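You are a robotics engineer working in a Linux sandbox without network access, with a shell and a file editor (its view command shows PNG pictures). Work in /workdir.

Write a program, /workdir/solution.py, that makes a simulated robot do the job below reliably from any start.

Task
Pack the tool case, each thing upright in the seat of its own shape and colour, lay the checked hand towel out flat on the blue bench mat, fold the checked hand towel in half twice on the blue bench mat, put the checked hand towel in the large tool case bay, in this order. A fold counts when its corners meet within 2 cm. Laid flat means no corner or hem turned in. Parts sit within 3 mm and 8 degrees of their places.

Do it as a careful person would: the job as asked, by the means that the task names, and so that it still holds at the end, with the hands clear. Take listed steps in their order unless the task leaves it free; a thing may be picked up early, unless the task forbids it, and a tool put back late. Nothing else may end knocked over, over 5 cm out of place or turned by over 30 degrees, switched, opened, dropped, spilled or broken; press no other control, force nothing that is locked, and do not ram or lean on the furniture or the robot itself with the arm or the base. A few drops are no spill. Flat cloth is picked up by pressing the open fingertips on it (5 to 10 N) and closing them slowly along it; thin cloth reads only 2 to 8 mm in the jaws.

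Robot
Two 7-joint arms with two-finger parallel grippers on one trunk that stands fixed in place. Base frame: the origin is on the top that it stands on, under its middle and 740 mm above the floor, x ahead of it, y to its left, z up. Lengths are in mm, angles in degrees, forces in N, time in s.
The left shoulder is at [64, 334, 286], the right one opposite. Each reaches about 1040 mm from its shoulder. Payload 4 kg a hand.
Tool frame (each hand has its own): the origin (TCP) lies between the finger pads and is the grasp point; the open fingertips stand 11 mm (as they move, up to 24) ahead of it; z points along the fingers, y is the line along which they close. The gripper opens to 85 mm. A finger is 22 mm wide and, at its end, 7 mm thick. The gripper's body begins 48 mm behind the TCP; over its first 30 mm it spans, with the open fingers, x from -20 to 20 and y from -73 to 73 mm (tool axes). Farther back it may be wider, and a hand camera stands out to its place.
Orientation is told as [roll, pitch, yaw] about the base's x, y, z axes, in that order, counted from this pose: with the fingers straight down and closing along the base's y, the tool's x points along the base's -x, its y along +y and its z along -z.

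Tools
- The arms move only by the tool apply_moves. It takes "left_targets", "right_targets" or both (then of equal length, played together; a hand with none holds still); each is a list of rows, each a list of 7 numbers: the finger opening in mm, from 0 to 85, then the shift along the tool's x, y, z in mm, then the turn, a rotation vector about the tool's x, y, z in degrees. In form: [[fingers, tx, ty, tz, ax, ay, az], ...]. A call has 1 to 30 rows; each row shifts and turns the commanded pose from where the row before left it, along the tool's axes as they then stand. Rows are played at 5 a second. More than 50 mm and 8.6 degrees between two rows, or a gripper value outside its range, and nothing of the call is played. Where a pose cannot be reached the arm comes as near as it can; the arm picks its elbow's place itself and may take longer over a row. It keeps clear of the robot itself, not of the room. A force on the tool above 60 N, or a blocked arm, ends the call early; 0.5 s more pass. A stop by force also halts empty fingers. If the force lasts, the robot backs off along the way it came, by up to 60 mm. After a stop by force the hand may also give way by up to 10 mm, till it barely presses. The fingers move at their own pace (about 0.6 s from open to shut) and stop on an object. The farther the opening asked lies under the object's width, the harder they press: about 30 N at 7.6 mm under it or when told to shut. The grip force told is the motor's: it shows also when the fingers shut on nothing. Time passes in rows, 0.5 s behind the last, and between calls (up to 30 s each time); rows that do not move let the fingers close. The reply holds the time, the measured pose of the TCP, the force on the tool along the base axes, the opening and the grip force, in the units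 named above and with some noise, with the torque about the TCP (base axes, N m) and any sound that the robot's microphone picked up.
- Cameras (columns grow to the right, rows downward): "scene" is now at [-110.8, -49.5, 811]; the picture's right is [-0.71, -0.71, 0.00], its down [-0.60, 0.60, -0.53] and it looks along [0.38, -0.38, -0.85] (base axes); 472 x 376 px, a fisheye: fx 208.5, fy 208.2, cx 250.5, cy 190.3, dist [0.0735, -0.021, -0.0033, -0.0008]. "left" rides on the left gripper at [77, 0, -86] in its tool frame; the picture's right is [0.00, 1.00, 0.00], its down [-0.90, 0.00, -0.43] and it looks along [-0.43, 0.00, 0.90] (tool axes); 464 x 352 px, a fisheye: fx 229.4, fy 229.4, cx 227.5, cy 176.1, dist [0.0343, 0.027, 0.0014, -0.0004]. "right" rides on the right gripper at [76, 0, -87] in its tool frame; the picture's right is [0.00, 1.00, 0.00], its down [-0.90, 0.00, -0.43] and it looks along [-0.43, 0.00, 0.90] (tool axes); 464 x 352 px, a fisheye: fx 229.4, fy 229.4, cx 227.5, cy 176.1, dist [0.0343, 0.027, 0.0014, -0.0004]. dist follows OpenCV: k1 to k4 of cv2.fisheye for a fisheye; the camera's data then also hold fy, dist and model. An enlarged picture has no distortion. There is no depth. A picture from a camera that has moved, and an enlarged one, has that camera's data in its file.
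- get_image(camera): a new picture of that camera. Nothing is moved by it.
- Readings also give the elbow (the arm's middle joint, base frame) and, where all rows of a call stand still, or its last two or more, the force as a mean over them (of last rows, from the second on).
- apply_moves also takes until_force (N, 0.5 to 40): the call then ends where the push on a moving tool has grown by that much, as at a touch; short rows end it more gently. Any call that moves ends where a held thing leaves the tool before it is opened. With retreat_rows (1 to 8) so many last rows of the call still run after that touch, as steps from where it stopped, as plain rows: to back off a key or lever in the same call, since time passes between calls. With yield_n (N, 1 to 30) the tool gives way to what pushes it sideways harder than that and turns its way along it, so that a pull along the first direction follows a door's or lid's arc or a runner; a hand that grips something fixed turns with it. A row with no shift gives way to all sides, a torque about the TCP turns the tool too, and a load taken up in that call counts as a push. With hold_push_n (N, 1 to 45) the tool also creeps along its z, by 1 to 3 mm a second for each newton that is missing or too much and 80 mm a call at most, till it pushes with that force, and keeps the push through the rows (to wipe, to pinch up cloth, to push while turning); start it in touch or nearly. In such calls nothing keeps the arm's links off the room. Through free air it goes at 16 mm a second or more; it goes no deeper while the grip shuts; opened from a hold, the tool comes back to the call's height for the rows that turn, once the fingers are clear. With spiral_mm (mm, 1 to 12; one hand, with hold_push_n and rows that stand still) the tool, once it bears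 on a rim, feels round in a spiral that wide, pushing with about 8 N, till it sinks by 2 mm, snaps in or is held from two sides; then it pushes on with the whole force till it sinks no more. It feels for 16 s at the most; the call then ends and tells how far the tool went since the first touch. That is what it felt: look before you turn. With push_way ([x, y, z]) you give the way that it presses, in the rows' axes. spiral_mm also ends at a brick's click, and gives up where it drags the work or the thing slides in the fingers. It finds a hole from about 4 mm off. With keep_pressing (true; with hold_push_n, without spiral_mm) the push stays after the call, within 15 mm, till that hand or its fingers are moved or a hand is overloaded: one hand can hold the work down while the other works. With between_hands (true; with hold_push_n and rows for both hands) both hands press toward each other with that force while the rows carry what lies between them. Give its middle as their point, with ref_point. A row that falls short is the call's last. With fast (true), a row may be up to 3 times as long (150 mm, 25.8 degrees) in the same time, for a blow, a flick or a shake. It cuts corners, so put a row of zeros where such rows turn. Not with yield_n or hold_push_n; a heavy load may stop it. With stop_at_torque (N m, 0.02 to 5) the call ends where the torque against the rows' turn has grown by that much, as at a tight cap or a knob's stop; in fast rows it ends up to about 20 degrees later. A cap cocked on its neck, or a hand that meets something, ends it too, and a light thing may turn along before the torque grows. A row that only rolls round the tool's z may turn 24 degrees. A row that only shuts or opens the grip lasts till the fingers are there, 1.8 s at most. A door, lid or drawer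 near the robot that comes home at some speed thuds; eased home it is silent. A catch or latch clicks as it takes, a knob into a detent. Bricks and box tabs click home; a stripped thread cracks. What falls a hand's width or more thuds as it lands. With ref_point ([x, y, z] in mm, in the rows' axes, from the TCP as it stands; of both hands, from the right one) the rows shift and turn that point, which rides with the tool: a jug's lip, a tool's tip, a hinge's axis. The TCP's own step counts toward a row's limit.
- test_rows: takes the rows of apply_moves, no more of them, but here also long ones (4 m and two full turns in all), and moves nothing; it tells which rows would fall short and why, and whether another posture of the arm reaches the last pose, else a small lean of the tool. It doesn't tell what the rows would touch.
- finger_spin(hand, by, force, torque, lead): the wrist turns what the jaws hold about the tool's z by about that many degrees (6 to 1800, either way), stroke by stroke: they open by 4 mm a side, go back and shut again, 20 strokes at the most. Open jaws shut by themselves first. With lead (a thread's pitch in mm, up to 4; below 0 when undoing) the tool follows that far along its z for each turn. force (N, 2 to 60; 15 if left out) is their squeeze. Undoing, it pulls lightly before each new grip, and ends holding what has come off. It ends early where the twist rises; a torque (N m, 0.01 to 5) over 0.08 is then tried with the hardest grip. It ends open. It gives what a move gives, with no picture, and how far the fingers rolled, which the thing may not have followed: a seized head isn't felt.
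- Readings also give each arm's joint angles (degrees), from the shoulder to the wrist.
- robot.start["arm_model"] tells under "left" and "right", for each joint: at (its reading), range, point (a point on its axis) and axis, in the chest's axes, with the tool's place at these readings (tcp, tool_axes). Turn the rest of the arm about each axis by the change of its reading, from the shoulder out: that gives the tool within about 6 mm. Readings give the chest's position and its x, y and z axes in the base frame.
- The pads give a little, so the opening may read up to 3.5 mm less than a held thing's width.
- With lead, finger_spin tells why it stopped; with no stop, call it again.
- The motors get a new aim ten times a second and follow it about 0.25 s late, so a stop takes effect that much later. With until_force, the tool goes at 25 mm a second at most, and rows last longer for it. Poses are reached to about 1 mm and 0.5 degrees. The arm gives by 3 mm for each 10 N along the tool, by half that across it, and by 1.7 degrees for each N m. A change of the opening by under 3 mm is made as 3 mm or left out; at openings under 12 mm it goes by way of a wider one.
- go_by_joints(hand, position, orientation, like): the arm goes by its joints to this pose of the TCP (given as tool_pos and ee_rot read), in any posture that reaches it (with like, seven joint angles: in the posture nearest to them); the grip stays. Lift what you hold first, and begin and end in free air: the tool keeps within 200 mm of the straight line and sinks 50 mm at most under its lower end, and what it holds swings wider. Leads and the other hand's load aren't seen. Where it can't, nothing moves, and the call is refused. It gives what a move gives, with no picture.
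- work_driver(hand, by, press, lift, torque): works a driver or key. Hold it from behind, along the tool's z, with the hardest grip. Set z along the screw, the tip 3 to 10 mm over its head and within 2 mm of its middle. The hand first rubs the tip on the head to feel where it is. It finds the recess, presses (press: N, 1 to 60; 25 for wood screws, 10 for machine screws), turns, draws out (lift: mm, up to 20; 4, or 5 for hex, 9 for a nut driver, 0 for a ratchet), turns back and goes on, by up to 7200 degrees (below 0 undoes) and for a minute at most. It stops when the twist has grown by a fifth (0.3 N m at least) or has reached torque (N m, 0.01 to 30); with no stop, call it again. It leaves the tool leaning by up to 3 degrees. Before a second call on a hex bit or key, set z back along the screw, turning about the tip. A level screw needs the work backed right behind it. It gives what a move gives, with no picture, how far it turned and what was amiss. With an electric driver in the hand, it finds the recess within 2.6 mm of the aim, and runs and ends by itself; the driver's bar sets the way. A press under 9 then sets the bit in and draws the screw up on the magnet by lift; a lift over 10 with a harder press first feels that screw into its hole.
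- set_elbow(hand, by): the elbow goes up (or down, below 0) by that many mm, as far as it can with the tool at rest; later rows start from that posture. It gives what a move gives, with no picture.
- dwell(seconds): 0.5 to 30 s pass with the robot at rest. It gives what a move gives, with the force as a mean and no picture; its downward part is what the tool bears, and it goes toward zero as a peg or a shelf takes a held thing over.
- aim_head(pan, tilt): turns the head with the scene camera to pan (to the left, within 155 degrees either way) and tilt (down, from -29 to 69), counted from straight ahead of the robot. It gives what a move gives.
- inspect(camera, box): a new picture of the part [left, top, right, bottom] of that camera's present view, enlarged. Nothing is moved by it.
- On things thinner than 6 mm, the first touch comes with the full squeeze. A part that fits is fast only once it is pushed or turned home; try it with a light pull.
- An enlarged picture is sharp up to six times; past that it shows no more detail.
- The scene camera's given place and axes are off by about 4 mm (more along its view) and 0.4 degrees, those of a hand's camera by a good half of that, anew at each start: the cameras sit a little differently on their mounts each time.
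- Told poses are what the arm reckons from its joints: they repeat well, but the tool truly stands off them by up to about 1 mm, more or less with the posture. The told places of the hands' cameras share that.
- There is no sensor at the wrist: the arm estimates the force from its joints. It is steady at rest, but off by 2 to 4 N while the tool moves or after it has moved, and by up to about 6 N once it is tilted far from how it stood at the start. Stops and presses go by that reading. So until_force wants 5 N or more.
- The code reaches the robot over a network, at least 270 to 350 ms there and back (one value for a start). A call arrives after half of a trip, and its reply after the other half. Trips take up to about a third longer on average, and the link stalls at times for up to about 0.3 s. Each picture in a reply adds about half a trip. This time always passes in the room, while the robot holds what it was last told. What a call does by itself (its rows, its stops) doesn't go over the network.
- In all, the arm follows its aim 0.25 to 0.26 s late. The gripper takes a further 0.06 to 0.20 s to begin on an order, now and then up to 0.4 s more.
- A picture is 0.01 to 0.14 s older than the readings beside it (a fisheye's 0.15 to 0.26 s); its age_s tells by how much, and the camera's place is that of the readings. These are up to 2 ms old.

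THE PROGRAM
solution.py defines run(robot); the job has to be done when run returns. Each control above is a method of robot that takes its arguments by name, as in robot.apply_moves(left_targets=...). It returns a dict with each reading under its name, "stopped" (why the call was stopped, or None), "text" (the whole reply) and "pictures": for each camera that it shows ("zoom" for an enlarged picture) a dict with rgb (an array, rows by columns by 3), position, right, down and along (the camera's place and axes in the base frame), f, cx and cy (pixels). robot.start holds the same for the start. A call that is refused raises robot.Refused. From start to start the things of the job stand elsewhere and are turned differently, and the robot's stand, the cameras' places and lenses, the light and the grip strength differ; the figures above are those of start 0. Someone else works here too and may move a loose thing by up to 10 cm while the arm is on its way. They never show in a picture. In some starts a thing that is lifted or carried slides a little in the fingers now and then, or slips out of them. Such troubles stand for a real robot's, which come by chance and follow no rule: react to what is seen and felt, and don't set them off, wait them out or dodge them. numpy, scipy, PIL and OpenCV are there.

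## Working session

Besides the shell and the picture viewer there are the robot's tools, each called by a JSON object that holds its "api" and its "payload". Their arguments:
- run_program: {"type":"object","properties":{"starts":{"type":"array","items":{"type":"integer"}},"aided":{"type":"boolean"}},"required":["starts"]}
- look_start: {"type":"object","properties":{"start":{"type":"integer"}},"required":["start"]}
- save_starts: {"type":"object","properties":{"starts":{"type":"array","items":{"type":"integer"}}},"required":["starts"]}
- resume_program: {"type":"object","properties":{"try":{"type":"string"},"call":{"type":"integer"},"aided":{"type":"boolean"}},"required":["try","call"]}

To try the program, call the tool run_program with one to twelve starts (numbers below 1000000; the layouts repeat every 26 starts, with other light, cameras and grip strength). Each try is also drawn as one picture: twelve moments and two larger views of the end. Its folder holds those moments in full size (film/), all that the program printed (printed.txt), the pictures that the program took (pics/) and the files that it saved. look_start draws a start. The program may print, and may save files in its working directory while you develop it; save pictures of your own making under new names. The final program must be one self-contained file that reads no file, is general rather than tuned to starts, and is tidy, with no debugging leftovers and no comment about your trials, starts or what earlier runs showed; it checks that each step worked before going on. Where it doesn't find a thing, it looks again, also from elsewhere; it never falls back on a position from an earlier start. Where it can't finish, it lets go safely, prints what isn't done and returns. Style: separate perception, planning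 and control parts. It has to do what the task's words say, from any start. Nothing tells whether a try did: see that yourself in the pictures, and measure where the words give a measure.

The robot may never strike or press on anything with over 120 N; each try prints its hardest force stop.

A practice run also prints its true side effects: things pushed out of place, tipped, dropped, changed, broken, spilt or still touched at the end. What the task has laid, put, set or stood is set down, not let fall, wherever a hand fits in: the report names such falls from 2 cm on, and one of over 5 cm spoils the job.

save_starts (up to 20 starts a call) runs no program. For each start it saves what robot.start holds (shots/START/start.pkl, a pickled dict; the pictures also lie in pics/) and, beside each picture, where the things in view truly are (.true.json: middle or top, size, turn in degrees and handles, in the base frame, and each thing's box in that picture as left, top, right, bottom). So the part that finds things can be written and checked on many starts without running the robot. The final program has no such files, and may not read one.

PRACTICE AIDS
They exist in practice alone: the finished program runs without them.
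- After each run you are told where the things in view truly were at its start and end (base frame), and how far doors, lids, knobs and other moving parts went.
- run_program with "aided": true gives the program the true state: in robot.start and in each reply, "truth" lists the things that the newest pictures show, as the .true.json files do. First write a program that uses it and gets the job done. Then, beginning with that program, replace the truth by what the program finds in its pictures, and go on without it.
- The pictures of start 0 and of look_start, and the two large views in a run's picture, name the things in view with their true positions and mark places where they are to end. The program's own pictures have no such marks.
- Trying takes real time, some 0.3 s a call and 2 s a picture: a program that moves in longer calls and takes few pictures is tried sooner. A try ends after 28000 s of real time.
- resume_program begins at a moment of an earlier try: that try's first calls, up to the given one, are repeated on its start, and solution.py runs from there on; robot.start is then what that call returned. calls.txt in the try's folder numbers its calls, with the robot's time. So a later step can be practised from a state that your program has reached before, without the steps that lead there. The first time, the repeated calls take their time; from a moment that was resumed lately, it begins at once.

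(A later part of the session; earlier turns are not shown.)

```bash
cd /workdir; cat src/d_towel_see.py src/f_towel_plan.py
```

```text
# =============================================================================
# Perception: the towel
# =============================================================================

TOWEL_LENGTH, TOWEL_WIDTH, STRIPE = 393.0, 271.0, 8.0
TOWEL_DIAGONAL = float(np.hypot(TOWEL_LENGTH, TOWEL_WIDTH))


def redness(rgb):
    return np.log(rgb[..., 0] + 12) - np.log(rgb[..., 1] + 12)


def towel_mask(plan, mat):
    """The largest patch of red checks, with the pale stripes between and beside them."""
    rgb = plan.blur(plan.rgb, 0.6 * plan.step)
    red = plan.opened((hue_likeness(rgb, 0, 17, 0.4) > 0.5) & plan.seen, 3)
    near = cv2.dilate(red.astype(np.uint8), plan.disc(2 * STRIPE + 4)) > 0
    pink = redness(rgb) > max(redness(plan.view.bench).item(), 0.0) + 0.1
    on_mat = (mat.beyond(plan.grid) < -4) & (chroma(rgb)[..., 0] > -0.2)
    mask = plan.closed(red | plan.opened(near & (pink | on_mat) & plan.seen, 4), 1.6 * STRIPE)
    patches = plan.blobs(mask, 1500)
    return plan.filled(patches[0]) if patches else None


@dataclass(eq=False)
class Tip:
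    """A point of the towel's outline, the two sides that run from it, and how like hems they are."""
    at: np.ndarray
    sides: np.ndarray
    hems: np.ndarray

    @property
    def inward(self):
        return unit(heading(self.sides.sum(0)))

    @property
    def angle(self):
        return np.degrees(np.arccos(np.clip(self.sides[0] @ self.sides[1], -1, 1)))

    @property
    def sure(self):
        """0 to 1: how likely this is a corner of the towel and not of a fold."""
        square = ramp(abs(self.angle - 88), 35, 12)
        return float(max(self.hems.min() * (0.6 + 0.4 * square), 0.45 * self.hems.max() * ramp(self.angle, 100, 65)))


class Cloth:
    """The towel as it is seen from above."""

    def __init__(self, plan, mask):
        self.plan, self.mask = plan, mask
        ring = plan.blobs(mask, 0)[0]
        ring = ring if cv2.contourArea(ring.astype(np.float32), True) > 0 else ring[::-1]
        ring = gaussian_filter1d(ring, 1.5 / plan.step, axis=0, mode="wrap")
        run = np.r_[0, np.cumsum(norm(np.diff(ring, axis=0)))]
        self.outline = np.stack([np.interp(np.arange(0, run[-1], 2.0), run, column) for column in ring.T], -1)
        self.middle = plan.grid[mask].mean(0)
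        self.spread = area(self.outline) / (TOWEL_LENGTH * TOWEL_WIDTH)
        around = cv2.dilate(mask.astype(np.uint8), plan.disc(3 * plan.step)) > 0
        self.whole = plan.seen[around].all() and around[1:-1, 1:-1].sum() == around.sum()

    @staticmethod
    def find(view, middle, size, mat, z=8.0):
        plan = Plan(view, middle, size, z, float(np.clip(size / 500, 1.0, 3.0)))
        mask = towel_mask(plan, mat)
        return None if mask is None else Cloth(plan, mask)

    def covers(self, points):
        return self.plan.sample(self.mask, points) > 0.5

    def corners(self, way):
        """The corners of an outline with four straight sides, anticlockwise; the first side runs about this way."""
        middle, _, _, yaw = rectangle(self.outline)
        yaw = heading(way) + wrap(yaw - heading(way), 90)
        lines = []
        for quarter in range(4):
            x, y = turned(self.outline - middle, -yaw - 90 * quarter).T
            side = self.outline[(np.abs(x) < 0.85 * x.max()) & (y < 0.6 * y.min())]
            lines.append(cv2.fitLine(side.astype(np.float32), cv2.DIST_L1, 0, 0.01, 0.01).reshape(2, 2))
        return np.array([point + way * np.linalg.solve(np.stack([way, -other_way], 1), other - point)[0]
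                         for (way, point), (other_way, other) in zip(lines, np.roll(lines, 1, 0))], float)

    def depth_to_edge(self, near, inward):
        """How far inward of a point the outline is met; None where it isn't to be seen."""
        depths = np.arange(-50.0, 50.0, 0.5)
        lines = near + np.outer(depths, inward) + np.arange(-8, 9, 2)[:, None, None] * turned(inward, 90)
        on, seen = self.covers(lines), self.plan.sample(self.plan.seen, lines) > 0.5
        found = [depths[first] for first, row in zip(on.argmax(1), seen) if first > 8 and row[first - 8]]
        return np.median(found) if len(found) >= 5 else None

    def corner_near(self, near, along, body):
        """The corner from which the cloth lies these two ways, or None."""
        for distance in (40, 18):
            for inward, other in ((body, along), (along, body)):
                depth = self.depth_to_edge(near + distance * other, inward)
                if depth is None:
                    return None
                near = near + depth * inward
        return near

    def lies_flat(self):
        """Whether the outline is the towel's full rectangle, with no corner or hem turned in."""
        middle, length, width, yaw = rectangle(self.outline)
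        local = turned(self.outline - middle, -yaw)
        corners = np.array([[-1, -1], [1, -1], [1, 1], [-1, 1]]) * [length / 2, width / 2]
        missing = max(norm(local - corner).min() for corner in corners)
        return self.spread > 0.94 and missing < 18 and length > TOWEL_LENGTH - 10 and width > TOWEL_WIDTH - 10

    def lies_folded(self, length, width):
        """Whether the outline is a filled rectangle of about this size."""
        corners = self.corners(np.array([1.0, 0.0]))
        sides = norm(np.roll(corners, -1, 0) - corners).reshape(2, 2)
        over = sides[:, np.argsort(-sides.sum(0))] - [length, width]
        return bool(np.all((over > -22) & (over < 22))) and area(self.outline) > 0.93 * area(corners)

    def lies_on(self, mat):
        return mat.beyond(self.outline).max() < 0

    @cached_property
    def stripes(self):
        """The slope of the pattern at each cell; none at the outline."""
        plan = self.plan
        smooth = plan.blur(redness(plan.rgb), 1.3)
        inner = cv2.erode(self.mask.astype(np.uint8), plan.disc(7))
        return np.dstack(np.gradient(smooth)[::-1]) * inner[..., None]

    def runs_with_stripes(self, points, way):
        """0 to 1: whether the stripes at these points run this way, as they do beside a hem."""
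        slopes = self.plan.sample(self.stripes, points).reshape(-1, 2)
        weight, off = norm(slopes) ** 2, wrap(heading(slopes) - heading(way) - 90, 180)
        return float(ramp(weight @ np.exp(-(off / 14) ** 2) / (weight.sum() + 1e-6), 0.1, 0.3))

    def hem_between(self, start, end, inward):
        """How much of the way between two points the stripes run along it."""
        line = np.linspace(start, end, 120)
        band = line + np.arange(4.0, 34.0, 2.0)[:, None, None] * inward
        return np.mean([self.runs_with_stripes(part, end - start) for part in np.split(band, 6, axis=1)])

    @cached_property
    def tips(self):
        ring, count = self.outline, len(self.outline)
        back, ahead = np.roll(ring, 13, 0) - ring, np.roll(ring, -13, 0) - ring
        angle = (heading(back) - heading(ahead)) % 360
        tips = []
        for index in np.flatnonzero((angle < 132) & (angle == minimum_filter1d(angle, 17, mode="wrap"))):
            sides, hems = [], []
            for sign in (-1, 1):
                side = ring[(index + sign * np.arange(3, 22)) % count]
                way = unit(heading(side[-7:].mean(0) - side[:7].mean(0)))
                inside = side + np.arange(4.0, 28.0, 1.5)[:, None, None] * turned(way, 90 * sign)
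                sides.append(way)
                hems.append(self.runs_with_stripes(inside, way))
            tips.append(Tip(ring[index], np.array(sides), np.array(hems)))
        return tips


# =============================================================================
# Planning: where to pinch the towel, and how to lay it
# =============================================================================

PINCH_OPENING, PINCH_DEPTH = 40.0, 15.5
ALONG, ACROSS = np.eye(2)


@dataclass(eq=False)
class Pinch:
    """A place to gather the cloth, the way that the gathered ridge runs, and the tip that it goes by."""
    at: np.ndarray
    ridge: float
    tip: Tip = None
    opening: float = PINCH_OPENING


@dataclass(eq=False)
class Hold:
    """One or two pinches to hang the towel from; body is the way in which it lies from them."""
    name: str
    pinches: list
    body: np.ndarray
    drop: float
    worth: float


def corner_pinch(cloth, tip, inset=20.0):
    """A pinch beside a corner, or across it where it is folded to a narrow point."""
    if tip.angle < 62:
        return Pinch(tip.at + (inset + 5) * tip.inward, heading(tip.inward), tip)
    along = tip.sides[np.argmax(tip.hems)]
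    return hem_pinch(cloth, tip, along, turned(along, 90) * np.sign(tip.inward @ turned(along, 90)), inset)


def hem_pinch(cloth, tip, along, body, inset):
    """A pinch on a hem, this far from a tip, with the outer finger just off the cloth."""
    depths = np.arange(-25.0, 30.0)
    line = tip.at + inset * along + np.outer(depths, body)
    on = cloth.covers(line)
    return Pinch(line[np.argmax(on) if on.any() else 25] + PINCH_DEPTH * body, heading(along), tip)


def holds(cloth, missed=()):
    """The ways to pick the towel up that should open it further, the most promising first.

    missed lists the places at which pinches have come to nothing.
    """
    def misses(*tips):
        return sum(norm(tip.at - place) < 30 for tip in tips for place in missed)

    def inset(tip):
        return 20.0 + 16 * (misses(tip) % 3)

    found = []
    for a, b in permutations(cloth.tips, 2):
        gap, way = norm(b.at - a.at), unit(heading(b.at - a.at))
        side = np.argmax(a.sides @ way)
        body = turned(way, 90) * np.sign(a.sides[1 - side] @ turned(way, 90))
        if -45 < gap - TOWEL_LENGTH < 18 and a.sides[side] @ way > 0.93 and a.sure >= b.sure:
            hem = cloth.hem_between(a.at, b.at, body)
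            if a.sure * hem > 0.15:
                pinches = [hem_pinch(cloth, a, way, body, inset(a)), hem_pinch(cloth, b, -way, body, inset(b))]
                worth = 1.5 + a.sure + hem + b.sure + 2 * (cloth.spread > 0.9 and body[1] > 0) - misses(a, b)
                found.append(Hold("long hem", pinches, body, TOWEL_WIDTH, worth))
        if gap > TOWEL_LENGTH + 22 and way[0] > 0:
            pinches = [corner_pinch(cloth, tip, inset(tip)) for tip in (a, b)]
            worth = 1.5 + ramp(gap, TOWEL_LENGTH, TOWEL_DIAGONAL) + (a.sure + b.sure) / 4 - 0.6 * misses(a, b)
            found.append(Hold("diagonal", pinches, turned(way, -90), 230.0, worth))
    for tip in cloth.tips:
        worth = tip.sure + norm(tip.at - cloth.middle) / 500 + 0.2 * ramp(tip.angle, 120, 70) - 0.35 * misses(tip)
        found.append(Hold("corner", [corner_pinch(cloth, tip, inset(tip))], tip.inward, TOWEL_DIAGONAL + 5, worth))
    found += [Hold("heap", [Pinch(cloth.middle, ridge, opening=60.0)], ALONG, TOWEL_LENGTH, -1.0) for ridge in (0, 90)]
    return sorted(found, key=lambda hold: -hold.worth)


def laying(end, trailing, drop, steps=4):
    """Poses that let hanging cloth down along a slope, so that it trails flat behind the hand."""
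    return [end.shifted(*(trailing * share * (drop + 20)), share * drop) for share in np.linspace(1, 0, steps + 1)]


@dataclass(eq=False)
class Scoop:
    """A hold on an edge: one finger pins the cloth, and the other sweeps the edge up against it.

    The hold lies inset along the edge from a corner. side is the fingers' lean along the edge.
    """
    corner: np.ndarray
    along: np.ndarray
    body: np.ndarray
    inset: float
    opening: float
    psi: float
    side: float = 0.0

    @property
    def edge(self):
        return self.corner + self.inset * self.along

    @property
    def intake(self):
        """How much cloth the fingers gather."""
        return self.opening - 13

    def tips_at(self, point, z, lean=0.0, grip=0.0):
        pose = Pose(np.zeros(3), self.psi, lean * self.body + self.side * unit(self.psi), grip)
        dip = grip / 2 * unit(lean)[1] + 11 * abs(unit(self.side)[1])
        return pose.but(at=at_height(point, z + dip) - tip_reach(grip) * pose.axes()[:, 2])

    def pose(self):
        return self.tips_at(self.edge + (self.opening / 2 - 5) * self.body, MAT.height + 2,
                            4.0 * (self.opening > PINCH_OPENING), self.opening)

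    def held(self, distance, height):
        """The shut fingers, this far inward of the edge's place and this high over the mat."""
        return self.tips_at(self.edge + distance * self.body, MAT.height + height)

    def moved(self, source, target, turn):
        return replace(self, corner=target + turned(self.corner - source, turn), along=turned(self.along, turn),
                       body=turned(self.body, turn), psi=self.psi + turn)


def middle_of(scoops):
    return np.mean([scoop.corner for scoop in scoops.values()], 0)


def laid_at(scoops, middle, body):
    """Both hands' holds, with the edge's middle at a place and the cloth lying this way from it."""
    turn = wrap(heading(body) - heading(scoops["right"].body))
    return {hand: scoop.moved(middle_of(scoops), middle, turn) for hand, scoop in scoops.items()}


def laid_on(scoops, free):
    """Both hands' holds, with their corners as near to the free ones as their spacing lets them be."""
    now, wanted = (pair["right"].corner - pair["left"].corner for pair in (scoops, free))
    return laid_at(scoops, middle_of(free), turned(scoops["right"].body, wrap(heading(wanted) - heading(now))))


@dataclass(eq=False)
class Fold:
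    """An edge is lifted till the towel hangs; its lower half is laid down, and the edge back onto that."""
    scoops: dict
    length: float
    middle: np.ndarray
    body: np.ndarray

    def rise(self, start, end):
        hang = self.length - start.intake
        return [start.held(start.intake, 20), start.held(start.intake + 0.3 * hang, 0.7 * hang),
                end.held(20, hang + 45), end.held(-25, hang + 40)]

    def lower_half(self, end):
        return [end.held(self.length / 2 + 15, self.length / 2 - end.intake)]

    def upper_half(self, end):
        return [end.held((self.length / 2 + end.intake) / 2, (self.length / 2 - end.intake) / 2 + 10),
                end.held(end.intake, 10)]


def first_fold(cloth, mat):
    """Along the towel's length, by the corners of its far hem."""
    _, _, right, left = cloth.corners(ALONG)
    way = unit(heading(right - left))
    scoops = {hand: Scoop(corner, along, turned(way, -90), 12.0, PINCH_OPENING, heading(way) + 180)
              for hand, corner, along in (("left", left, way), ("right", right, -way))}
    return Fold(scoops, TOWEL_WIDTH, mat.outward([0, 125]), -ACROSS)


def second_fold(cloth, mat):
    """Across the strip, by its near end; the left hand leans in, to leave the right one room."""
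    right, far, _, left = cloth.corners(ALONG)
    body = unit(heading(far - right))
    way, psi = turned(body, 90), heading(body) + 270
    scoops = {"left": Scoop(left, -way, body, 22.0, 58.0, psi, 28.0), "right": Scoop(right, way, body, 14.0, 58.0, psi)}
    return Fold(scoops, TOWEL_LENGTH, mat.outward([-110, 70]), ALONG)


def packet_hold(cloth):
    """A deep hold on the open end of the folded towel."""
    right, far, _, left = cloth.corners(ALONG)
    body = unit(heading(far - right))
    return Scoop(left, turned(body, -90), body, 58.0, 66.0, heading(body) + 270)


def into_bay(start, case):
    """The hold where it ends in the bay, the way there, and the way down."""
    length, body = TOWEL_LENGTH / 2, unit(case.body.yaw - 90)
    end = start.moved(start.corner + TOWEL_WIDTH / 4 * start.along, case.bay_middle() - length / 2 * body,
                      wrap(heading(body) - heading(start.body)))
    hang = length - start.intake
    way = [start.held(start.intake, 20), start.held(start.intake + 0.3 * hang, 0.7 * hang),
           start.held(start.intake + 0.6 * hang, hang + 70), end.held(length + 5, hang + 70)]
    down = [end.held(length + 5, hang + 20), end.held(start.intake + hang / 2, hang / 2 + 8), end.held(start.intake, 14)]
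    return end, way, down
```

```bash
cd /workdir; cat src/i_towel.py src/j_fold.py src/k_towel_job.py; cat dev/tail_towel.py dev/tail_flat.py
```

```text
# =============================================================================
# The job: spreading, folding and stowing the towel
# =============================================================================

class TowelHands:
    """Looks at the towel, pinches it and lets it go."""

    def __init__(self, bench):
        self.bench, self.arms = bench, bench.arms
        self.far_side = bench.mat.at[1] + MAT.width / 2 + 150

    def find(self):
        """Find the towel in a wide picture, from over the mat or from beside it."""
        mat = self.bench.mat
        for offset in ((230, 200), (60, 100), (230, -100), (400, 200), (-100, 200)):
            if self.bench.go_to_look(mat.outward(offset), 350):
                cloth = Cloth.find(self.arms.wide_view("right"), mat.outward([100, 70]), 900, mat)
                if cloth and cloth.spread > 0.08:
                    return cloth.middle, 170.0
        raise Trouble("the towel is not to be seen")

    def look(self, middle=None, radius=280.0):
        """The whole towel from above, with the hands out of the way."""
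        self.bench.park("left")
        for _ in range(4):
            if middle is None:
                middle, radius = self.find()
            psi, cloth = 270 if radius > 180 else 180, None
            spot = np.minimum(middle + 0.2 * radius * unit(psi), [np.inf, self.far_side - 110])
            if self.bench.go_to_look(spot, 340, psi):
                view = self.arms.close_view("right", middle, radius + 20)
                cloth = Cloth.find(view, middle, 2 * radius + 120, self.bench.mat)
            if cloth and cloth.whole:
                self.far_side = max(self.far_side, cloth.outline[:, 1].max() - 40)
                return cloth
            middle, radius = (cloth.middle, min(300.0, radius + 60)) if cloth else (None, None)
        raise Trouble("the towel can't be seen whole")

    def pinch_pose(self, pinch, flip=0):
        z = self.bench.foot_at(pinch.at) + tip_reach(pinch.opening) + 2
        return Pose(at_height(pinch.at, z), pinch.ridge + flip, grip=pinch.opening)

    def has_room(self, pose):
        points = pose.at + np.vstack(hand_solids(pose.grip)) @ pose.axes().T
        things = self.bench.case.walls() + [self.bench.case.seat(kind) for kind in self.bench.case.layout]
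        return max(points[:, 1].max(), pose.at[1] + 60) < self.far_side and clearance(pose, things) > 3

    def hover(self, poses):
        """The right hand goes first, since it stands over the towel."""
        arms = self.arms
        arms.go({"right": [poses["right"].backed(90)]})
        arms.raise_elbow("right")
        if "left" in poses:
            arms.tuck_left_elbow()
            arms.go({"left": [poses["left"].backed(90)]})
            arms.tuck_left_elbow()

    def correction(self, hand, tip):
        """How far a tip lies from where it was seen before, by a look from close by."""
        view = self.arms.close_view(hand, tip.at, 75)
        cloth = Cloth.find(view, tip.at, 200, self.bench.mat)
        shifts = [other.at - tip.at for other in cloth.tips if other.inward @ tip.inward > 0.7] if cloth else []
        shift = min(shifts, key=norm, default=None)
        if shift is not None and norm(shift) < 22:
            return shift
        if cloth and norm(cloth.outline - tip.at).min() < 12:
            return np.zeros(2)
        raise Trouble("it is not where it was")

    def pinch(self, poses):
        """Press the open fingertips on the cloth and close them along it."""
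        arms = self.arms
        arms.go({hand: [pose.shifted(z=25)] for hand, pose in poses.items()})
        arms.move({hand: [pose] for hand, pose in poses.items()}, 5.0, until_force=10)
        rows = {hand: [arms.pose(hand)] * 4 + [arms.pose(hand).but(grip=0)] * 3 for hand in poses}
        arms.move(rows, hold_push_n=7)
        self.squeeze(poses)

    def squeeze(self, hands):
        """Wait till the shut fingers press with their full force."""
        for _ in range(4):
            if min(self.arms.state[hand + "_gripper_force"] for hand in hands) > 15:
                break
            self.arms.rest()
        self.still_holding(hands)

    def still_holding(self, hands):
        if any(self.arms.width(hand) < 1.5 for hand in hands):
            raise Trouble("the fingers hold no cloth")

    def release(self, hands):
        opened = {hand: self.arms.pose(hand).but(grip=PINCH_OPENING + 6) for hand in hands}
        self.arms.move({hand: [pose, pose.shifted(z=30), pose.but(z=max(pose.at[2] + 30, 110))]
                        for hand, pose in opened.items()}, 25.0)


class Spreader:
    """Opens the towel out by hanging it from its corners and laying it down again."""

    def __init__(self, hands):
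        self.hands, self.bench, self.arms = hands, hands.bench, hands.arms
        self.missed = []

    def run(self, cloth):
        """Pick the towel up and lay it down once; tells where it should then lie."""
        hold, poses, paths = self.plan(cloth)
        self.missed += [pinch.tip.at for pinch in hold.pinches if pinch.tip]
        middle = self.carry_out(hold, poses, paths)
        self.missed = []
        return middle

    def ends(self, hold, pinches):
        """Where the pinches are to be set down, and the way in which the towel then trails from them."""
        mat = self.bench.mat
        if len(pinches) == 1:
            return [mat.outward([-222, 65])], unit(20.0)
        span = pinches[1].at - pinches[0].at
        trailing = ACROSS * np.sign(hold.body @ turned(span, 90))
        row = 7 - (TOWEL_WIDTH / 2 - PINCH_DEPTH) if trailing[1] > 0 else hold.drop + 15
        return [mat.outward([side * norm(span) / 2, row]) for side in (-1, 1)], trailing

    def path(self, hand, pose, end, turn, trailing, drop):
        """From the pinch up till the towel hangs free, round to the slope, and down it."""
        held, reach = pose.but(grip=0), self.arms.reach[hand]
        last = held.but(at=at_height(end, MAT.height + tip_reach(0) + 4), psi=pose.psi + turn)
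        slope = laying(last, trailing, drop)
        room = self.hands.far_side - 70
        slope = [p.but(at=np.minimum(p.at, [np.inf, room, np.inf])) for p in slope]
        rise = [held.shifted(z=40), held.but(at=(held.at + slope[0].at) / 2).but(z=0.75 * drop)]
        return [reach.eased(p, 15.0) for p in rise + slope]

    def plan(self, cloth):
        """The most promising hold that the arms can make, with its poses and paths."""
        for hold in holds(cloth, self.missed):
            pinches = sorted(hold.pinches, key=lambda pinch: pinch.at @ [1, -0.5])
            hold = replace(hold, pinches=pinches)
            ends, trailing = self.ends(hold, pinches)
            turn = wrap(heading(trailing) - heading(hold.body))
            poses, paths = {}, {}
            for hand, pinch, end in zip(HANDS[-len(pinches):], pinches, ends):
                reach, options = self.arms.reach[hand], []
                for flip in (0, 180):
                    pose = reach.unwound(self.hands.pinch_pose(pinch, flip))
                    path = self.path(hand, pose, end, turn, trailing, hold.drop)
                    cost = max(arm_cost(reach, pose), *(abs(reach.winding(p)) / 100 for p in path))
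                    if cost < np.inf and self.hands.has_room(pose) and all(abs(reach.winding(p)) < 168 for p in path):
                        options.append((cost, pose, path))
                if options:
                    _, poses[hand], paths[hand] = min(options, key=lambda option: option[0])
            if len(poses) == len(pinches) and self.arms.can(
                    {hand: [poses[hand].but(z=110), poses[hand]] + paths[hand] for hand in poses}):
                return hold, poses, paths
        raise Trouble("no hold on it is in reach")

    def carry_out(self, hold, poses, paths):
        hands = self.hands
        hands.hover(poses)
        shifts = {hand: hands.correction(hand, pinch.tip) if pinch.tip else np.zeros(2)
                  for hand, pinch in zip(poses, hold.pinches)}
        hands.pinch({hand: pose.shifted(*shifts[hand]) for hand, pose in poses.items()})
        self.arms.go({hand: path[:3] for hand, path in paths.items()}, 35.0)
        hands.still_holding(poses)
        self.arms.go({hand: path[3:] for hand, path in paths.items()}, 28.0)
        hands.release(poses)
        return np.mean([pose.at[:2] for path in paths.values() for pose in path[2:]], 0)


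class Folder:
    """Folds the towel in half on the mat."""

    def __init__(self, hands):
        self.hands, self.bench, self.arms = hands, hands.bench, hands.arms

    def in_reach(self, hand, poses):
        reach = self.arms.reach[hand]
        return [reach.eased(reach.unwound(pose), 12.0) for pose in poses]

    def follow(self, paths, step):
        self.arms.go({hand: self.in_reach(hand, path) for hand, path in paths.items()}, step)
        self.hands.still_holding(paths)

    def sighted(self, hand, scoop, radius=65.0):
        """The hold, by its corner as the hand's camera sees it from close by."""
        middle = scoop.corner + 15 * (scoop.along + scoop.body)
        cloth = Cloth.find(self.arms.close_view(hand, middle, radius), middle, 2 * radius + 60, self.bench.mat, 6.0)
        corner = cloth.corner_near(scoop.corner, scoop.along, scoop.body) if cloth else None
        if corner is None or norm(corner - scoop.corner) > radius - 40:
            raise Trouble("a corner is not where it should be")
        return replace(scoop, corner=corner)

    def scoop(self, scoops):
        """Press the open fingers down, and sweep the edge up against the inner one."""
        arms = self.arms
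        poses = {hand: arms.reach[hand].unwound(scoop.pose()) for hand, scoop in scoops.items()}
        if scoops["right"].opening <= PINCH_OPENING:
            return self.hands.pinch(poses)
        arms.go({hand: [pose.shifted(z=20)] for hand, pose in poses.items()})
        for hand, pose in poses.items():
            arms.move({hand: [pose.shifted(z=-4)]}, 5.0, until_force=8)
        arms.move({hand: [arms.pose(hand)] * 4 for hand in poses}, hold_push_n=10, keep_pressing=True)
        rows = {}
        for hand, scoop in scoops.items():
            pose, wide = arms.pose(hand), scoop.opening
            rows[hand] = [pose.shifted(*(scoop.body * (wide - grip) / 2), tip_reach(grip) - tip_reach(wide)).but(grip=grip)
                          for grip in np.linspace(wide, 12, int(wide / 4) - 2)[1:]]
            rows[hand] += [rows[hand][-1].but(grip=0)] * 3
        arms.move(rows, hold_push_n=10)
        arms.move({hand: [arms.pose(hand).shifted(z=3)] * 2 for hand in scoops})
        self.hands.squeeze(scoops)

    def unscoop(self, scoops):
        """Open with the inner finger at rest, so that the outer one strokes the edge out flat."""
        arms, rows = self.arms, {}
        for hand, scoop in scoops.items():
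            pose = arms.pose(hand)
            rows[hand] = [pose] * 4 + [pose.shifted(*(scoop.body * (4 - grip) / 2)).but(grip=grip)
                                       for grip in (*np.linspace(14, scoop.opening, 6), scoop.opening)]
        arms.move(rows, hold_push_n=4)
        arms.go({hand: [arms.pose(hand).shifted(z=30), arms.pose(hand).backed(100)] for hand in scoops}, 25.0)

    def run(self, fold):
        """Make a fold; tells where its middle then lies."""
        self.hands.hover({hand: self.arms.reach[hand].unwound(scoop.pose()) for hand, scoop in fold.scoops.items()})
        scoops = {hand: self.sighted(hand, scoop) for hand, scoop in fold.scoops.items()}
        self.scoop(scoops)
        ends = laid_at(scoops, fold.middle, fold.body)
        self.follow({hand: fold.rise(scoops[hand], end) for hand, end in ends.items()}, 25.0)
        self.follow({hand: fold.lower_half(end) for hand, end in ends.items()}, 20.0)
        free = {hand: self.sighted(hand, end, 90.0) for hand, end in ends.items()}
        ends = laid_on(ends, free)
        self.follow({hand: fold.upper_half(end) for hand, end in ends.items()}, 15.0)
        self.unscoop(ends)
        return middle_of(ends) + fold.length / 4 * fold.body

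    def stow(self, scoop):
        """Carry the folded towel by its open end and lay it in the bay."""
        self.hands.hover({"right": self.arms.reach["right"].unwound(scoop.pose())})
        scoop = self.sighted("right", scoop)
        self.scoop({"right": scoop})
        end, way, down = into_bay(scoop, self.bench.case)
        self.follow({"right": way}, 22.0)
        self.follow({"right": down}, 12.0)
        self.unscoop({"right": end})
        return self.bench.case.bay_middle()


class TowelJob:
    """Takes the towel through its steps, and looks after each how far it has truly got."""

    STEPS = ("laid flat", "folded once", "folded twice", "put in the bay")

    def __init__(self, bench):
        self.bench, self.hands = bench, TowelHands(bench)
        self.spreader, self.folder = Spreader(self.hands), Folder(self.hands)
        self.done = 0

    def shows(self, cloth, steps):
        """Whether the towel looks as it should after so many steps."""
        mat = self.bench.mat
        if steps == 4:
            return self.bench.case.body.beyond(cloth.outline).max() < 0
        if steps == 1:
            return cloth.lies_flat() and cloth.lies_on(mat)
        return cloth.lies_folded(TOWEL_LENGTH / (steps - 1), TOWEL_WIDTH / 2) and cloth.lies_on(mat)

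    def step(self, cloth):
        """Do the next step; tells the middle and the radius of the place to look at then."""
        mat = self.bench.mat
        if self.done == 0:
            return self.spreader.run(cloth), 280.0
        if self.done == 1:
            return self.folder.run(first_fold(cloth, mat)), 220.0
        if self.done == 2:
            return self.folder.run(second_fold(cloth, mat)), 140.0
        return self.folder.stow(packet_hold(cloth)), 140.0

    def run(self):
        place, hoped = (), 1
        for _ in range(30):
            cloth = self.hands.look(*place)
            self.done = next((steps for steps in (hoped, self.done, 1) if steps and self.shows(cloth, steps)), 0)
            if self.done == len(self.STEPS):
                return
            try:
                place, hoped = self.step(cloth), self.done + 1
            except Trouble as trouble:
                print(f"towel, to be {self.STEPS[self.done]}: {trouble}")
                self.hands.release(HANDS)
                place, hoped = (cloth.middle, 240.0), 1
_sh=TowelJob.shows
def _shows(s,c,k):
    o=_sh(s,c,k); q=c.corners(ALONG)
    if o or k>1: corners_now(f'step{k} {o} sides {norm(np.roll(q,-1,0)-q).round().astype(int).tolist()}')
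    return o
TowelJob.shows=_shows
def begin(robot):
    arms=Arms(robot); bench=Bench(arms); bench.find_mat(); bench.park('left'); bench.find_case()
    return arms,bench
def dev(robot):
    arms,bench=begin(robot); J=TowelJob(bench); n=[0]; st=J.step
    def step(c):
        n[0]+=1
        if n[0]>13: raise KeyError('enough')
        return st(c)
    J.step=step
    try: J.run()
    except (Trouble,KeyError) as t: print(t)
    print(J.done,n[0])
_cp=corner_pinch
def corner_pinch(cloth,tip):
    v=START%6
    if tip.angle<62: return _cp(cloth,tip)
    k=np.argmax(tip.hems); al=tip.sides[k]; body=turned(al,90)*np.sign(tip.sides[1-k]@turned(al,90))
    if v in (0,1,5):
        p=hem_pinch(cloth,tip,al,body,20 if v==0 else 26); p.opening=(36,46,0,0,0,44)[v]; p.at=p.at+body*(0,5,0,0,0,16)[v]; return p
    if v in (2,3): return Pinch(tip.at+tip.inward*(40,33)[v-2],heading(tip.inward),tip,(52,40)[v-2])
    return Pinch(tip.at+tip.inward*25,heading(tip.inward)+90,tip,48)
_pi=TowelHands.pinch
def _pinch(s,poses):
    try: _pi(s,poses)
    finally: log('PINCHED',[(h[0],p.grip,s.arms.width(h),s.arms.state[h+'_gripper_force']) for h,p in poses.items()])
TowelHands.pinch=_pinch
def dev(robot):
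    arms=Arms(robot); bench=Bench(arms); bench.find_mat(); bench.park('left'); bench.find_case()
    hands=TowelHands(bench)
    try: c=Spreader(hands).run(); print('flat',c.spread,TRUTH['checked hand towel']['lies_open'])
    except Trouble as t: print(t)
```

```bash
cd /workdir; cat src/g_control.py src/e_plan.py
```

```text
# =============================================================================
# Control: arms and cameras
# =============================================================================

class Trouble(Exception):
    """A step didn't work out."""


class Arms:
    """Moves the hands to poses in the bench frame, and takes their cameras' pictures."""

    def __init__(self, robot):
        self.robot, self.state = robot, robot.start
        self.grip = {hand: 85.0 for hand in HANDS}
        self.camera_error = {hand: np.zeros(6) for hand in HANDS}
        self.cameras = {}
        self.set_frame(0.0)

    def set_frame(self, yaw):
        self.frame = about_z(yaw)
        start = self.robot.start
        chest = (np.array(start["chest position"]) @ self.frame, self.frame.T @ np.array(start["chest axes"]).T)
        self.reach = {hand: Reach(start["arm_model"][hand], *chest) for hand in HANDS}
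        self.psi = {}

    def pose(self, hand):
        """The hand's measured pose, with the opening that it was last told."""
        turn = Rotation.from_euler("xyz", self.state[hand + "_ee_rot"], degrees=True).as_matrix()
        axes = self.frame.T @ turn @ FINGERS_DOWN
        lean = unit(heading(axes[:2, 2])) * np.degrees(np.arccos(np.clip(-axes[2, 2], -1, 1)))
        pose = Pose(np.array(self.state[hand + "_tool_pos"]) @ self.frame, 0.0, lean, self.grip[hand])
        spin = FINGERS_DOWN @ pose.axes().T @ axes @ FINGERS_DOWN
        pose = pose.but(psi=heading(spin[:2, 0]))
        if hand not in self.psi:
            return self.reach[hand].unwound(pose)
        return pose.but(psi=self.psi[hand] + wrap(pose.psi - self.psi[hand]))

    def width(self, hand):
        return self.state[hand + "_gripper_width"]

    def force(self, hand):
        return np.array(self.state[hand + "_contact_force"]) @ self.frame

    def _steps(self, paths, step, turn):
        """Waypoints cut into rows that both hands play together, each list led by the present pose."""
        lines = {hand: [self.pose(hand).vector()] for hand in paths}
        for targets in zip(*paths.values()):
            changes = {hand: target.vector() - lines[hand][-1] for hand, target in zip(paths, targets)}
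            count = max(max(norm(c[:3]) / step, (abs(c[3]) + norm(c[4:6])) / turn) for c in changes.values())
            count = max(1, int(np.ceil(count - 0.03)))
            for hand, change in changes.items():
                lines[hand] += list(lines[hand][-1] + np.outer(np.arange(1, count + 1) / count, change))
        return {hand: [Pose.of(vector) for vector in line] for hand, line in lines.items()}

    @staticmethod
    def _rows(poses):
        rows = []
        for before, after in zip(poses, poses[1:]):
            axes = before.axes()
            turn = Rotation.from_matrix(axes.T @ after.axes()).as_rotvec(degrees=True)
            rows.append([float(x) for x in (np.clip(after.grip, 0, 85), *((after.at - before.at) @ axes), *turn)])
        return rows

    def move(self, paths, step=45.0, **options):
        """Play each hand's list of poses; False if the move was stopped on the way."""
        lines = self._steps(paths, step, 8.0)
        count = len(next(iter(lines.values()))) - 1
        for first in range(0, count, 30):
            chunk = {hand: line[first:first + 31] for hand, line in lines.items()}
            self.state = self.robot.apply_moves(
                **{hand + "_targets": self._rows(poses) for hand, poses in chunk.items()}, **options)
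            for hand, poses in chunk.items():
                self.grip[hand], self.psi[hand] = poses[-1].grip, poses[len(poses) // 2].psi
            if self.state["stopped"]:
                return False
        return True

    def go(self, paths, step=45.0):
        """A move through free air."""
        if not self.move(paths, step):
            raise Trouble(f"a move was stopped: {self.state['stopped']}")

    def rest(self):
        self.state = self.robot.dwell(seconds=0.5)

    def settle(self, hand, pose):
        """Go to a pose, and once more if the hand comes to rest beside it."""
        for _ in range(3):
            self.go({hand: [pose]}, 25.0)
            now = self.pose(hand)
            if norm((now.at - pose.at)[:2]) < 0.8 and abs(now.psi - pose.psi) < 1:
                break

    def raise_elbow(self, hand):
        """Undo the sideways drift of the elbow that long ways leave behind."""
        if abs(self.state[hand + "_joint angles"][2]) > 25:
            with suppress(self.robot.Refused):
                self.state = self.robot.set_elbow(hand=hand, by=150)

    def tuck_left_elbow(self):
        """Swing the left elbow toward the middle, away from the wall that it drifts to."""
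        joints = list(self.state["left_joint angles"])
        if joints[2] < 3:
            joints[2] += 2.6 * (12 - joints[2])
            with suppress(self.robot.Refused):
                self.state = self.robot.go_by_joints(hand="left", position=self.state["left_tool_pos"],
                                                     orientation=self.state["left_ee_rot"], like=joints)

    def can(self, paths):
        lines = self._steps(paths, 400.0, 45.0)
        try:
            reply = self.robot.test_rows(**{hand + "_targets": self._rows(line) for hand, line in lines.items()})
        except self.robot.Refused:
            return False
        return "fall short" not in reply["text"]

    def _view(self, picture, camera):
        axes = self.frame.T @ np.array([picture["right"], picture["down"], picture["along"]], float).T
        if camera not in HANDS:
            return View(picture, np.array(picture["position"]) @ self.frame, axes)
        pose = self.pose(camera)
        solids = [pose.at + solid @ pose.axes().T for solid in hand_solids(round(self.width(camera)))[:5]]
        view = View(picture, pose.at + pose.axes() @ HAND_CAMERA, axes, solids)
        return view.corrected(self.camera_error[camera])

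    def wide_view(self, camera):
        self.rest()
        view = self._view(self.robot.get_image(camera=camera)["pictures"][camera], camera)
        if camera in HANDS:
            self.cameras[camera] = (view.picture, self.pose(camera).axes().T @ view.axes)
        return view

    def camera_at(self, hand, pose):
        """The hand's camera as it would stand at a pose."""
        if hand not in self.cameras:
            self.wide_view(hand)
        picture, axes = self.cameras[hand]
        return View(picture, pose.at + pose.axes() @ HAND_CAMERA, pose.axes() @ axes)

    def close_view(self, hand, middle, radius, z=0.0):
        """An enlarged picture of a circle on the bench."""
        camera = self.camera_at(hand, self.pose(hand))
        size = np.array(camera.picture["rgb"].shape[1::-1])
        pixels = np.clip(camera.pixels(at_height(middle + radius * unit(np.arange(0, 360, 30)), z)), 0, size)
        side = np.clip(np.ptp(pixels, axis=0).max(), 60, 320)
        corner = np.clip((pixels.min(0) + pixels.max(0) - side) / 2, 0, size - side)
        box = [int(x) for x in (*corner, *(corner + side))]
        self.rest()
        return self._view(self.robot.inspect(camera=hand, box=box)["pictures"]["zoom"], hand)


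# =============================================================================
# Planning: reach, room for the fingers, and grips on the parts
# =============================================================================

class Reach:
    """A quick guess of what an arm reaches, from its shoulder, its links and its wrist."""

    def __init__(self, model, chest_position, chest_axes):
        points = np.array(model["point"], float)
        self.shoulder = chest_position + chest_axes @ np.r_[points[0, :2], points[1, 2]]
        self.hand_length = norm(np.array(model["tcp"]) - points[5])
        upper, fore = norm(points[3] - points[1]), norm(points[5] - points[3])
        self.longest = upper + fore
        self.shortest = np.sqrt(upper ** 2 + fore ** 2 + 2 * upper * fore * unit(model["range"][3][1])[0])

    def wrist(self, pose):
        return pose.backed(self.hand_length).at - self.shoulder

    def spare(self, pose):
        """How far the wrist stays from the nearest and farthest that it can be."""
        distance = norm(self.wrist(pose))
        return min(distance - self.shortest, self.longest - distance)

    def winding(self, pose):
        """The last joint's angle, about; it stops short of half a turn either way."""
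        return pose.psi - 180 - heading(self.wrist(pose))

    def unwound(self, pose):
        return pose.but(psi=pose.psi - 360 * np.round(self.winding(pose) / 360))

    def eased(self, pose, spare=25.0):
        """The pose with as little more lean as brings it well into reach."""
        outward = unit(heading(pose.at[:2] - self.shoulder[:2]))
        far = norm(self.wrist(pose)) > (self.shortest + self.longest) / 2
        for lean in np.arange(0.0, 50.0, 2.0):
            eased = pose.but(lean=pose.lean + outward * (lean if far else -lean))
            if self.spare(eased) >= spare:
                break
        return eased


@lru_cache(maxsize=64)
def hand_solids(opening):
    """Points round each pad, each finger's links, the gripper's body and the camera, in the tool's axes."""
    def finger(side, rises):
        return np.array([(x * (11 if rise < 35 else 20), side * (opening / 2 + out), tip_reach(opening) - rise)
                         for rise in rises for x in (-1, 0, 1) for out in (0, np.interp(rise, (15, 48), (7.5, 31)))])

    def across(*places):
        return np.array([(x, y, z) for x, z in places for y in (-35, 0, 35)], float)

    return ([finger(side, rises) for side in (-1, 1) for rises in ((0, 8, 15), (15, 23, 31, 40, 48, 62))]
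            + [across((-20, -48), (20, -48), (-38, -80), (38, -80)), across((60, -70), (92, -80))])


def clearance(pose, things):
    """The least gap between the hand and upright things, and between its body and the bench."""
    local = np.vstack(hand_solids(pose.grip))
    points = pose.at + local @ pose.axes().T
    least = points[local[:, 2] < -20, 2].min() - MAT.height - 5
    for thing in things:
        beside, above = thing.beyond(points[:, :2]), points[:, 2] - thing.foot - thing.kind.height
        least = min(least, np.maximum(beside, above).min())
    return least


@dataclass(eq=False)
class Grip:
    """A way to take a part: the hand's pose at it, open, and the part's width between the fingers."""
    part: Placed
    pose: Pose
    width: float
    cost: float = 0.0

    def holding(self):
        return self.pose.but(grip=self.width - 10.0)

    def at(self, place, turn):
        """The holding pose that stands the part on a place, turned by that much."""
        return self.holding().carried(at_height(self.part.at, self.part.foot),
                                      at_height(place.at, place.foot), turn)

    def moved_to(self, part):
        turn = 0.0 if part.kind.round else wrap(part.yaw - self.part.yaw, 180)
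        return replace(self, part=part, pose=self.at(part, turn).but(grip=self.pose.grip))


@dataclass(eq=False)
class Transfer:
    """A grip, and the place and turn with which the part is set down."""
    grip: Grip
    place: Placed
    turn: float
    cost: float
    seated: bool

    def pose(self):
        return self.grip.at(self.place, self.turn)


def tight(gap, wanted):
    return max(0.0, wanted - gap) / wanted


def arm_cost(reach, pose):
    """What speaks against a pose; infinite where the arm would not get there."""
    spare, winding = min(reach.spare(pose), reach.spare(pose.shifted(z=50))), abs(reach.winding(pose))
    if spare < 5 or winding > 168:
        return np.inf
    return 3 * tight(spare, 35) ** 2 + 2 * ramp(winding, 120, 168) + winding / 400


def grips(part, things, reach):
    """Ways to take a part with the pads flat on its sides, the best first."""
    kind = part.kind
    if kind.round:
        sides = [(psi, kind.width) for psi in np.arange(0.0, 360.0, 15.0)]
    else:
        sides = [(part.yaw + quarter * 90, kind.length if quarter % 2 else kind.width) for quarter in range(4)]
    found = []
    for psi, width in sides:
        if width > 70:
            continue
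        tip_height = np.clip(kind.body - 10, 8.5, 11.5)
        for lean in (0, -10, 10, -20, 20, -32, 32, -45, -55):
            upright = Pose(np.zeros(3), psi, lean * unit(psi))
            fingers, dip = upright.axes()[:, 2], 11 * abs(unit(lean)[1])
            tip = at_height(part.at + 8 * fingers[:2], part.foot + tip_height + dip * (1 - ramp(abs(lean), 0, 150)))
            pose = reach.unwound(upright.but(at=tip - tip_reach(width) * fingers))
            cost = arm_cost(reach, pose) + (lean / 30) ** 2 + 0.3 * (width > kind.width)
            if cost == np.inf:
                continue
            for play in (7.0, 5.0, 3.5):
                pose = pose.but(grip=min(85.0, width + 2 * play))
                gap = clearance(pose, things)
                if gap >= play:
                    break
            if gap >= 1.0:
                found.append(Grip(part, pose, width, cost + 5 * tight(min(gap, play), 6) ** 2))
    return sorted(found, key=lambda grip: grip.cost)


def transfers(ways, place, things, reach, seated):
    """Ways to stand a part on a place with one of these grips, the best first."""
    found = []
    for grip in ways[:24]:
        part = grip.part
        turns = np.arange(-180.0, 181.0, 15.0) if part.kind.round else \
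            wrap(place.yaw - part.yaw, 180) + np.array([-180.0, 0.0, 180.0])
        rated = [(arm_cost(reach, grip.at(place, turn)) + abs(turn) / 300, turn) for turn in turns]
        for cost, turn in sorted(pair for pair in rated if pair[0] < np.inf)[:8]:
            gap = clearance(grip.at(place, turn).but(grip=grip.width + 6), things)
            if gap >= 1.0:
                found.append(Transfer(grip, place, turn, grip.cost + cost + 4 * tight(gap, 6) ** 2, seated))
    return sorted(found, key=lambda transfer: transfer.cost)


def carry_path(transfer, things):
    """From the lift to a hover from which the camera looks straight down on the place, past the part."""
    grip, part, place = transfer.grip, transfer.grip.part, transfer.place
    ahead = unit(transfer.pose().psi) * (part.kind.length / 2 + 36)
    shares = np.linspace(0, 1, 3 + int(abs(transfer.turn) / 25))
    line = part.at + np.outer(np.linspace(0, 1, 30), place.at + ahead - part.at)
    below = [thing.foot + thing.kind.height for thing in things
             if thing.beyond(line).min() < part.kind.length / 2 + 40]
    height = max(below + [MAT.height + 10]) + 9
    return [grip.at(Placed(part.kind, part.at + share * (place.at + ahead - part.at), foot=height),
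                    share * transfer.turn) for share in shares]


def over(start, end, height=100.0):
    """A path that keeps the fingers above the things on the bench."""
    path = [start.but(z=height)] if start.at[2] < height - 25 else []
    return path + ([end.but(z=height), end] if end.at[2] < height - 25 else [end])
```

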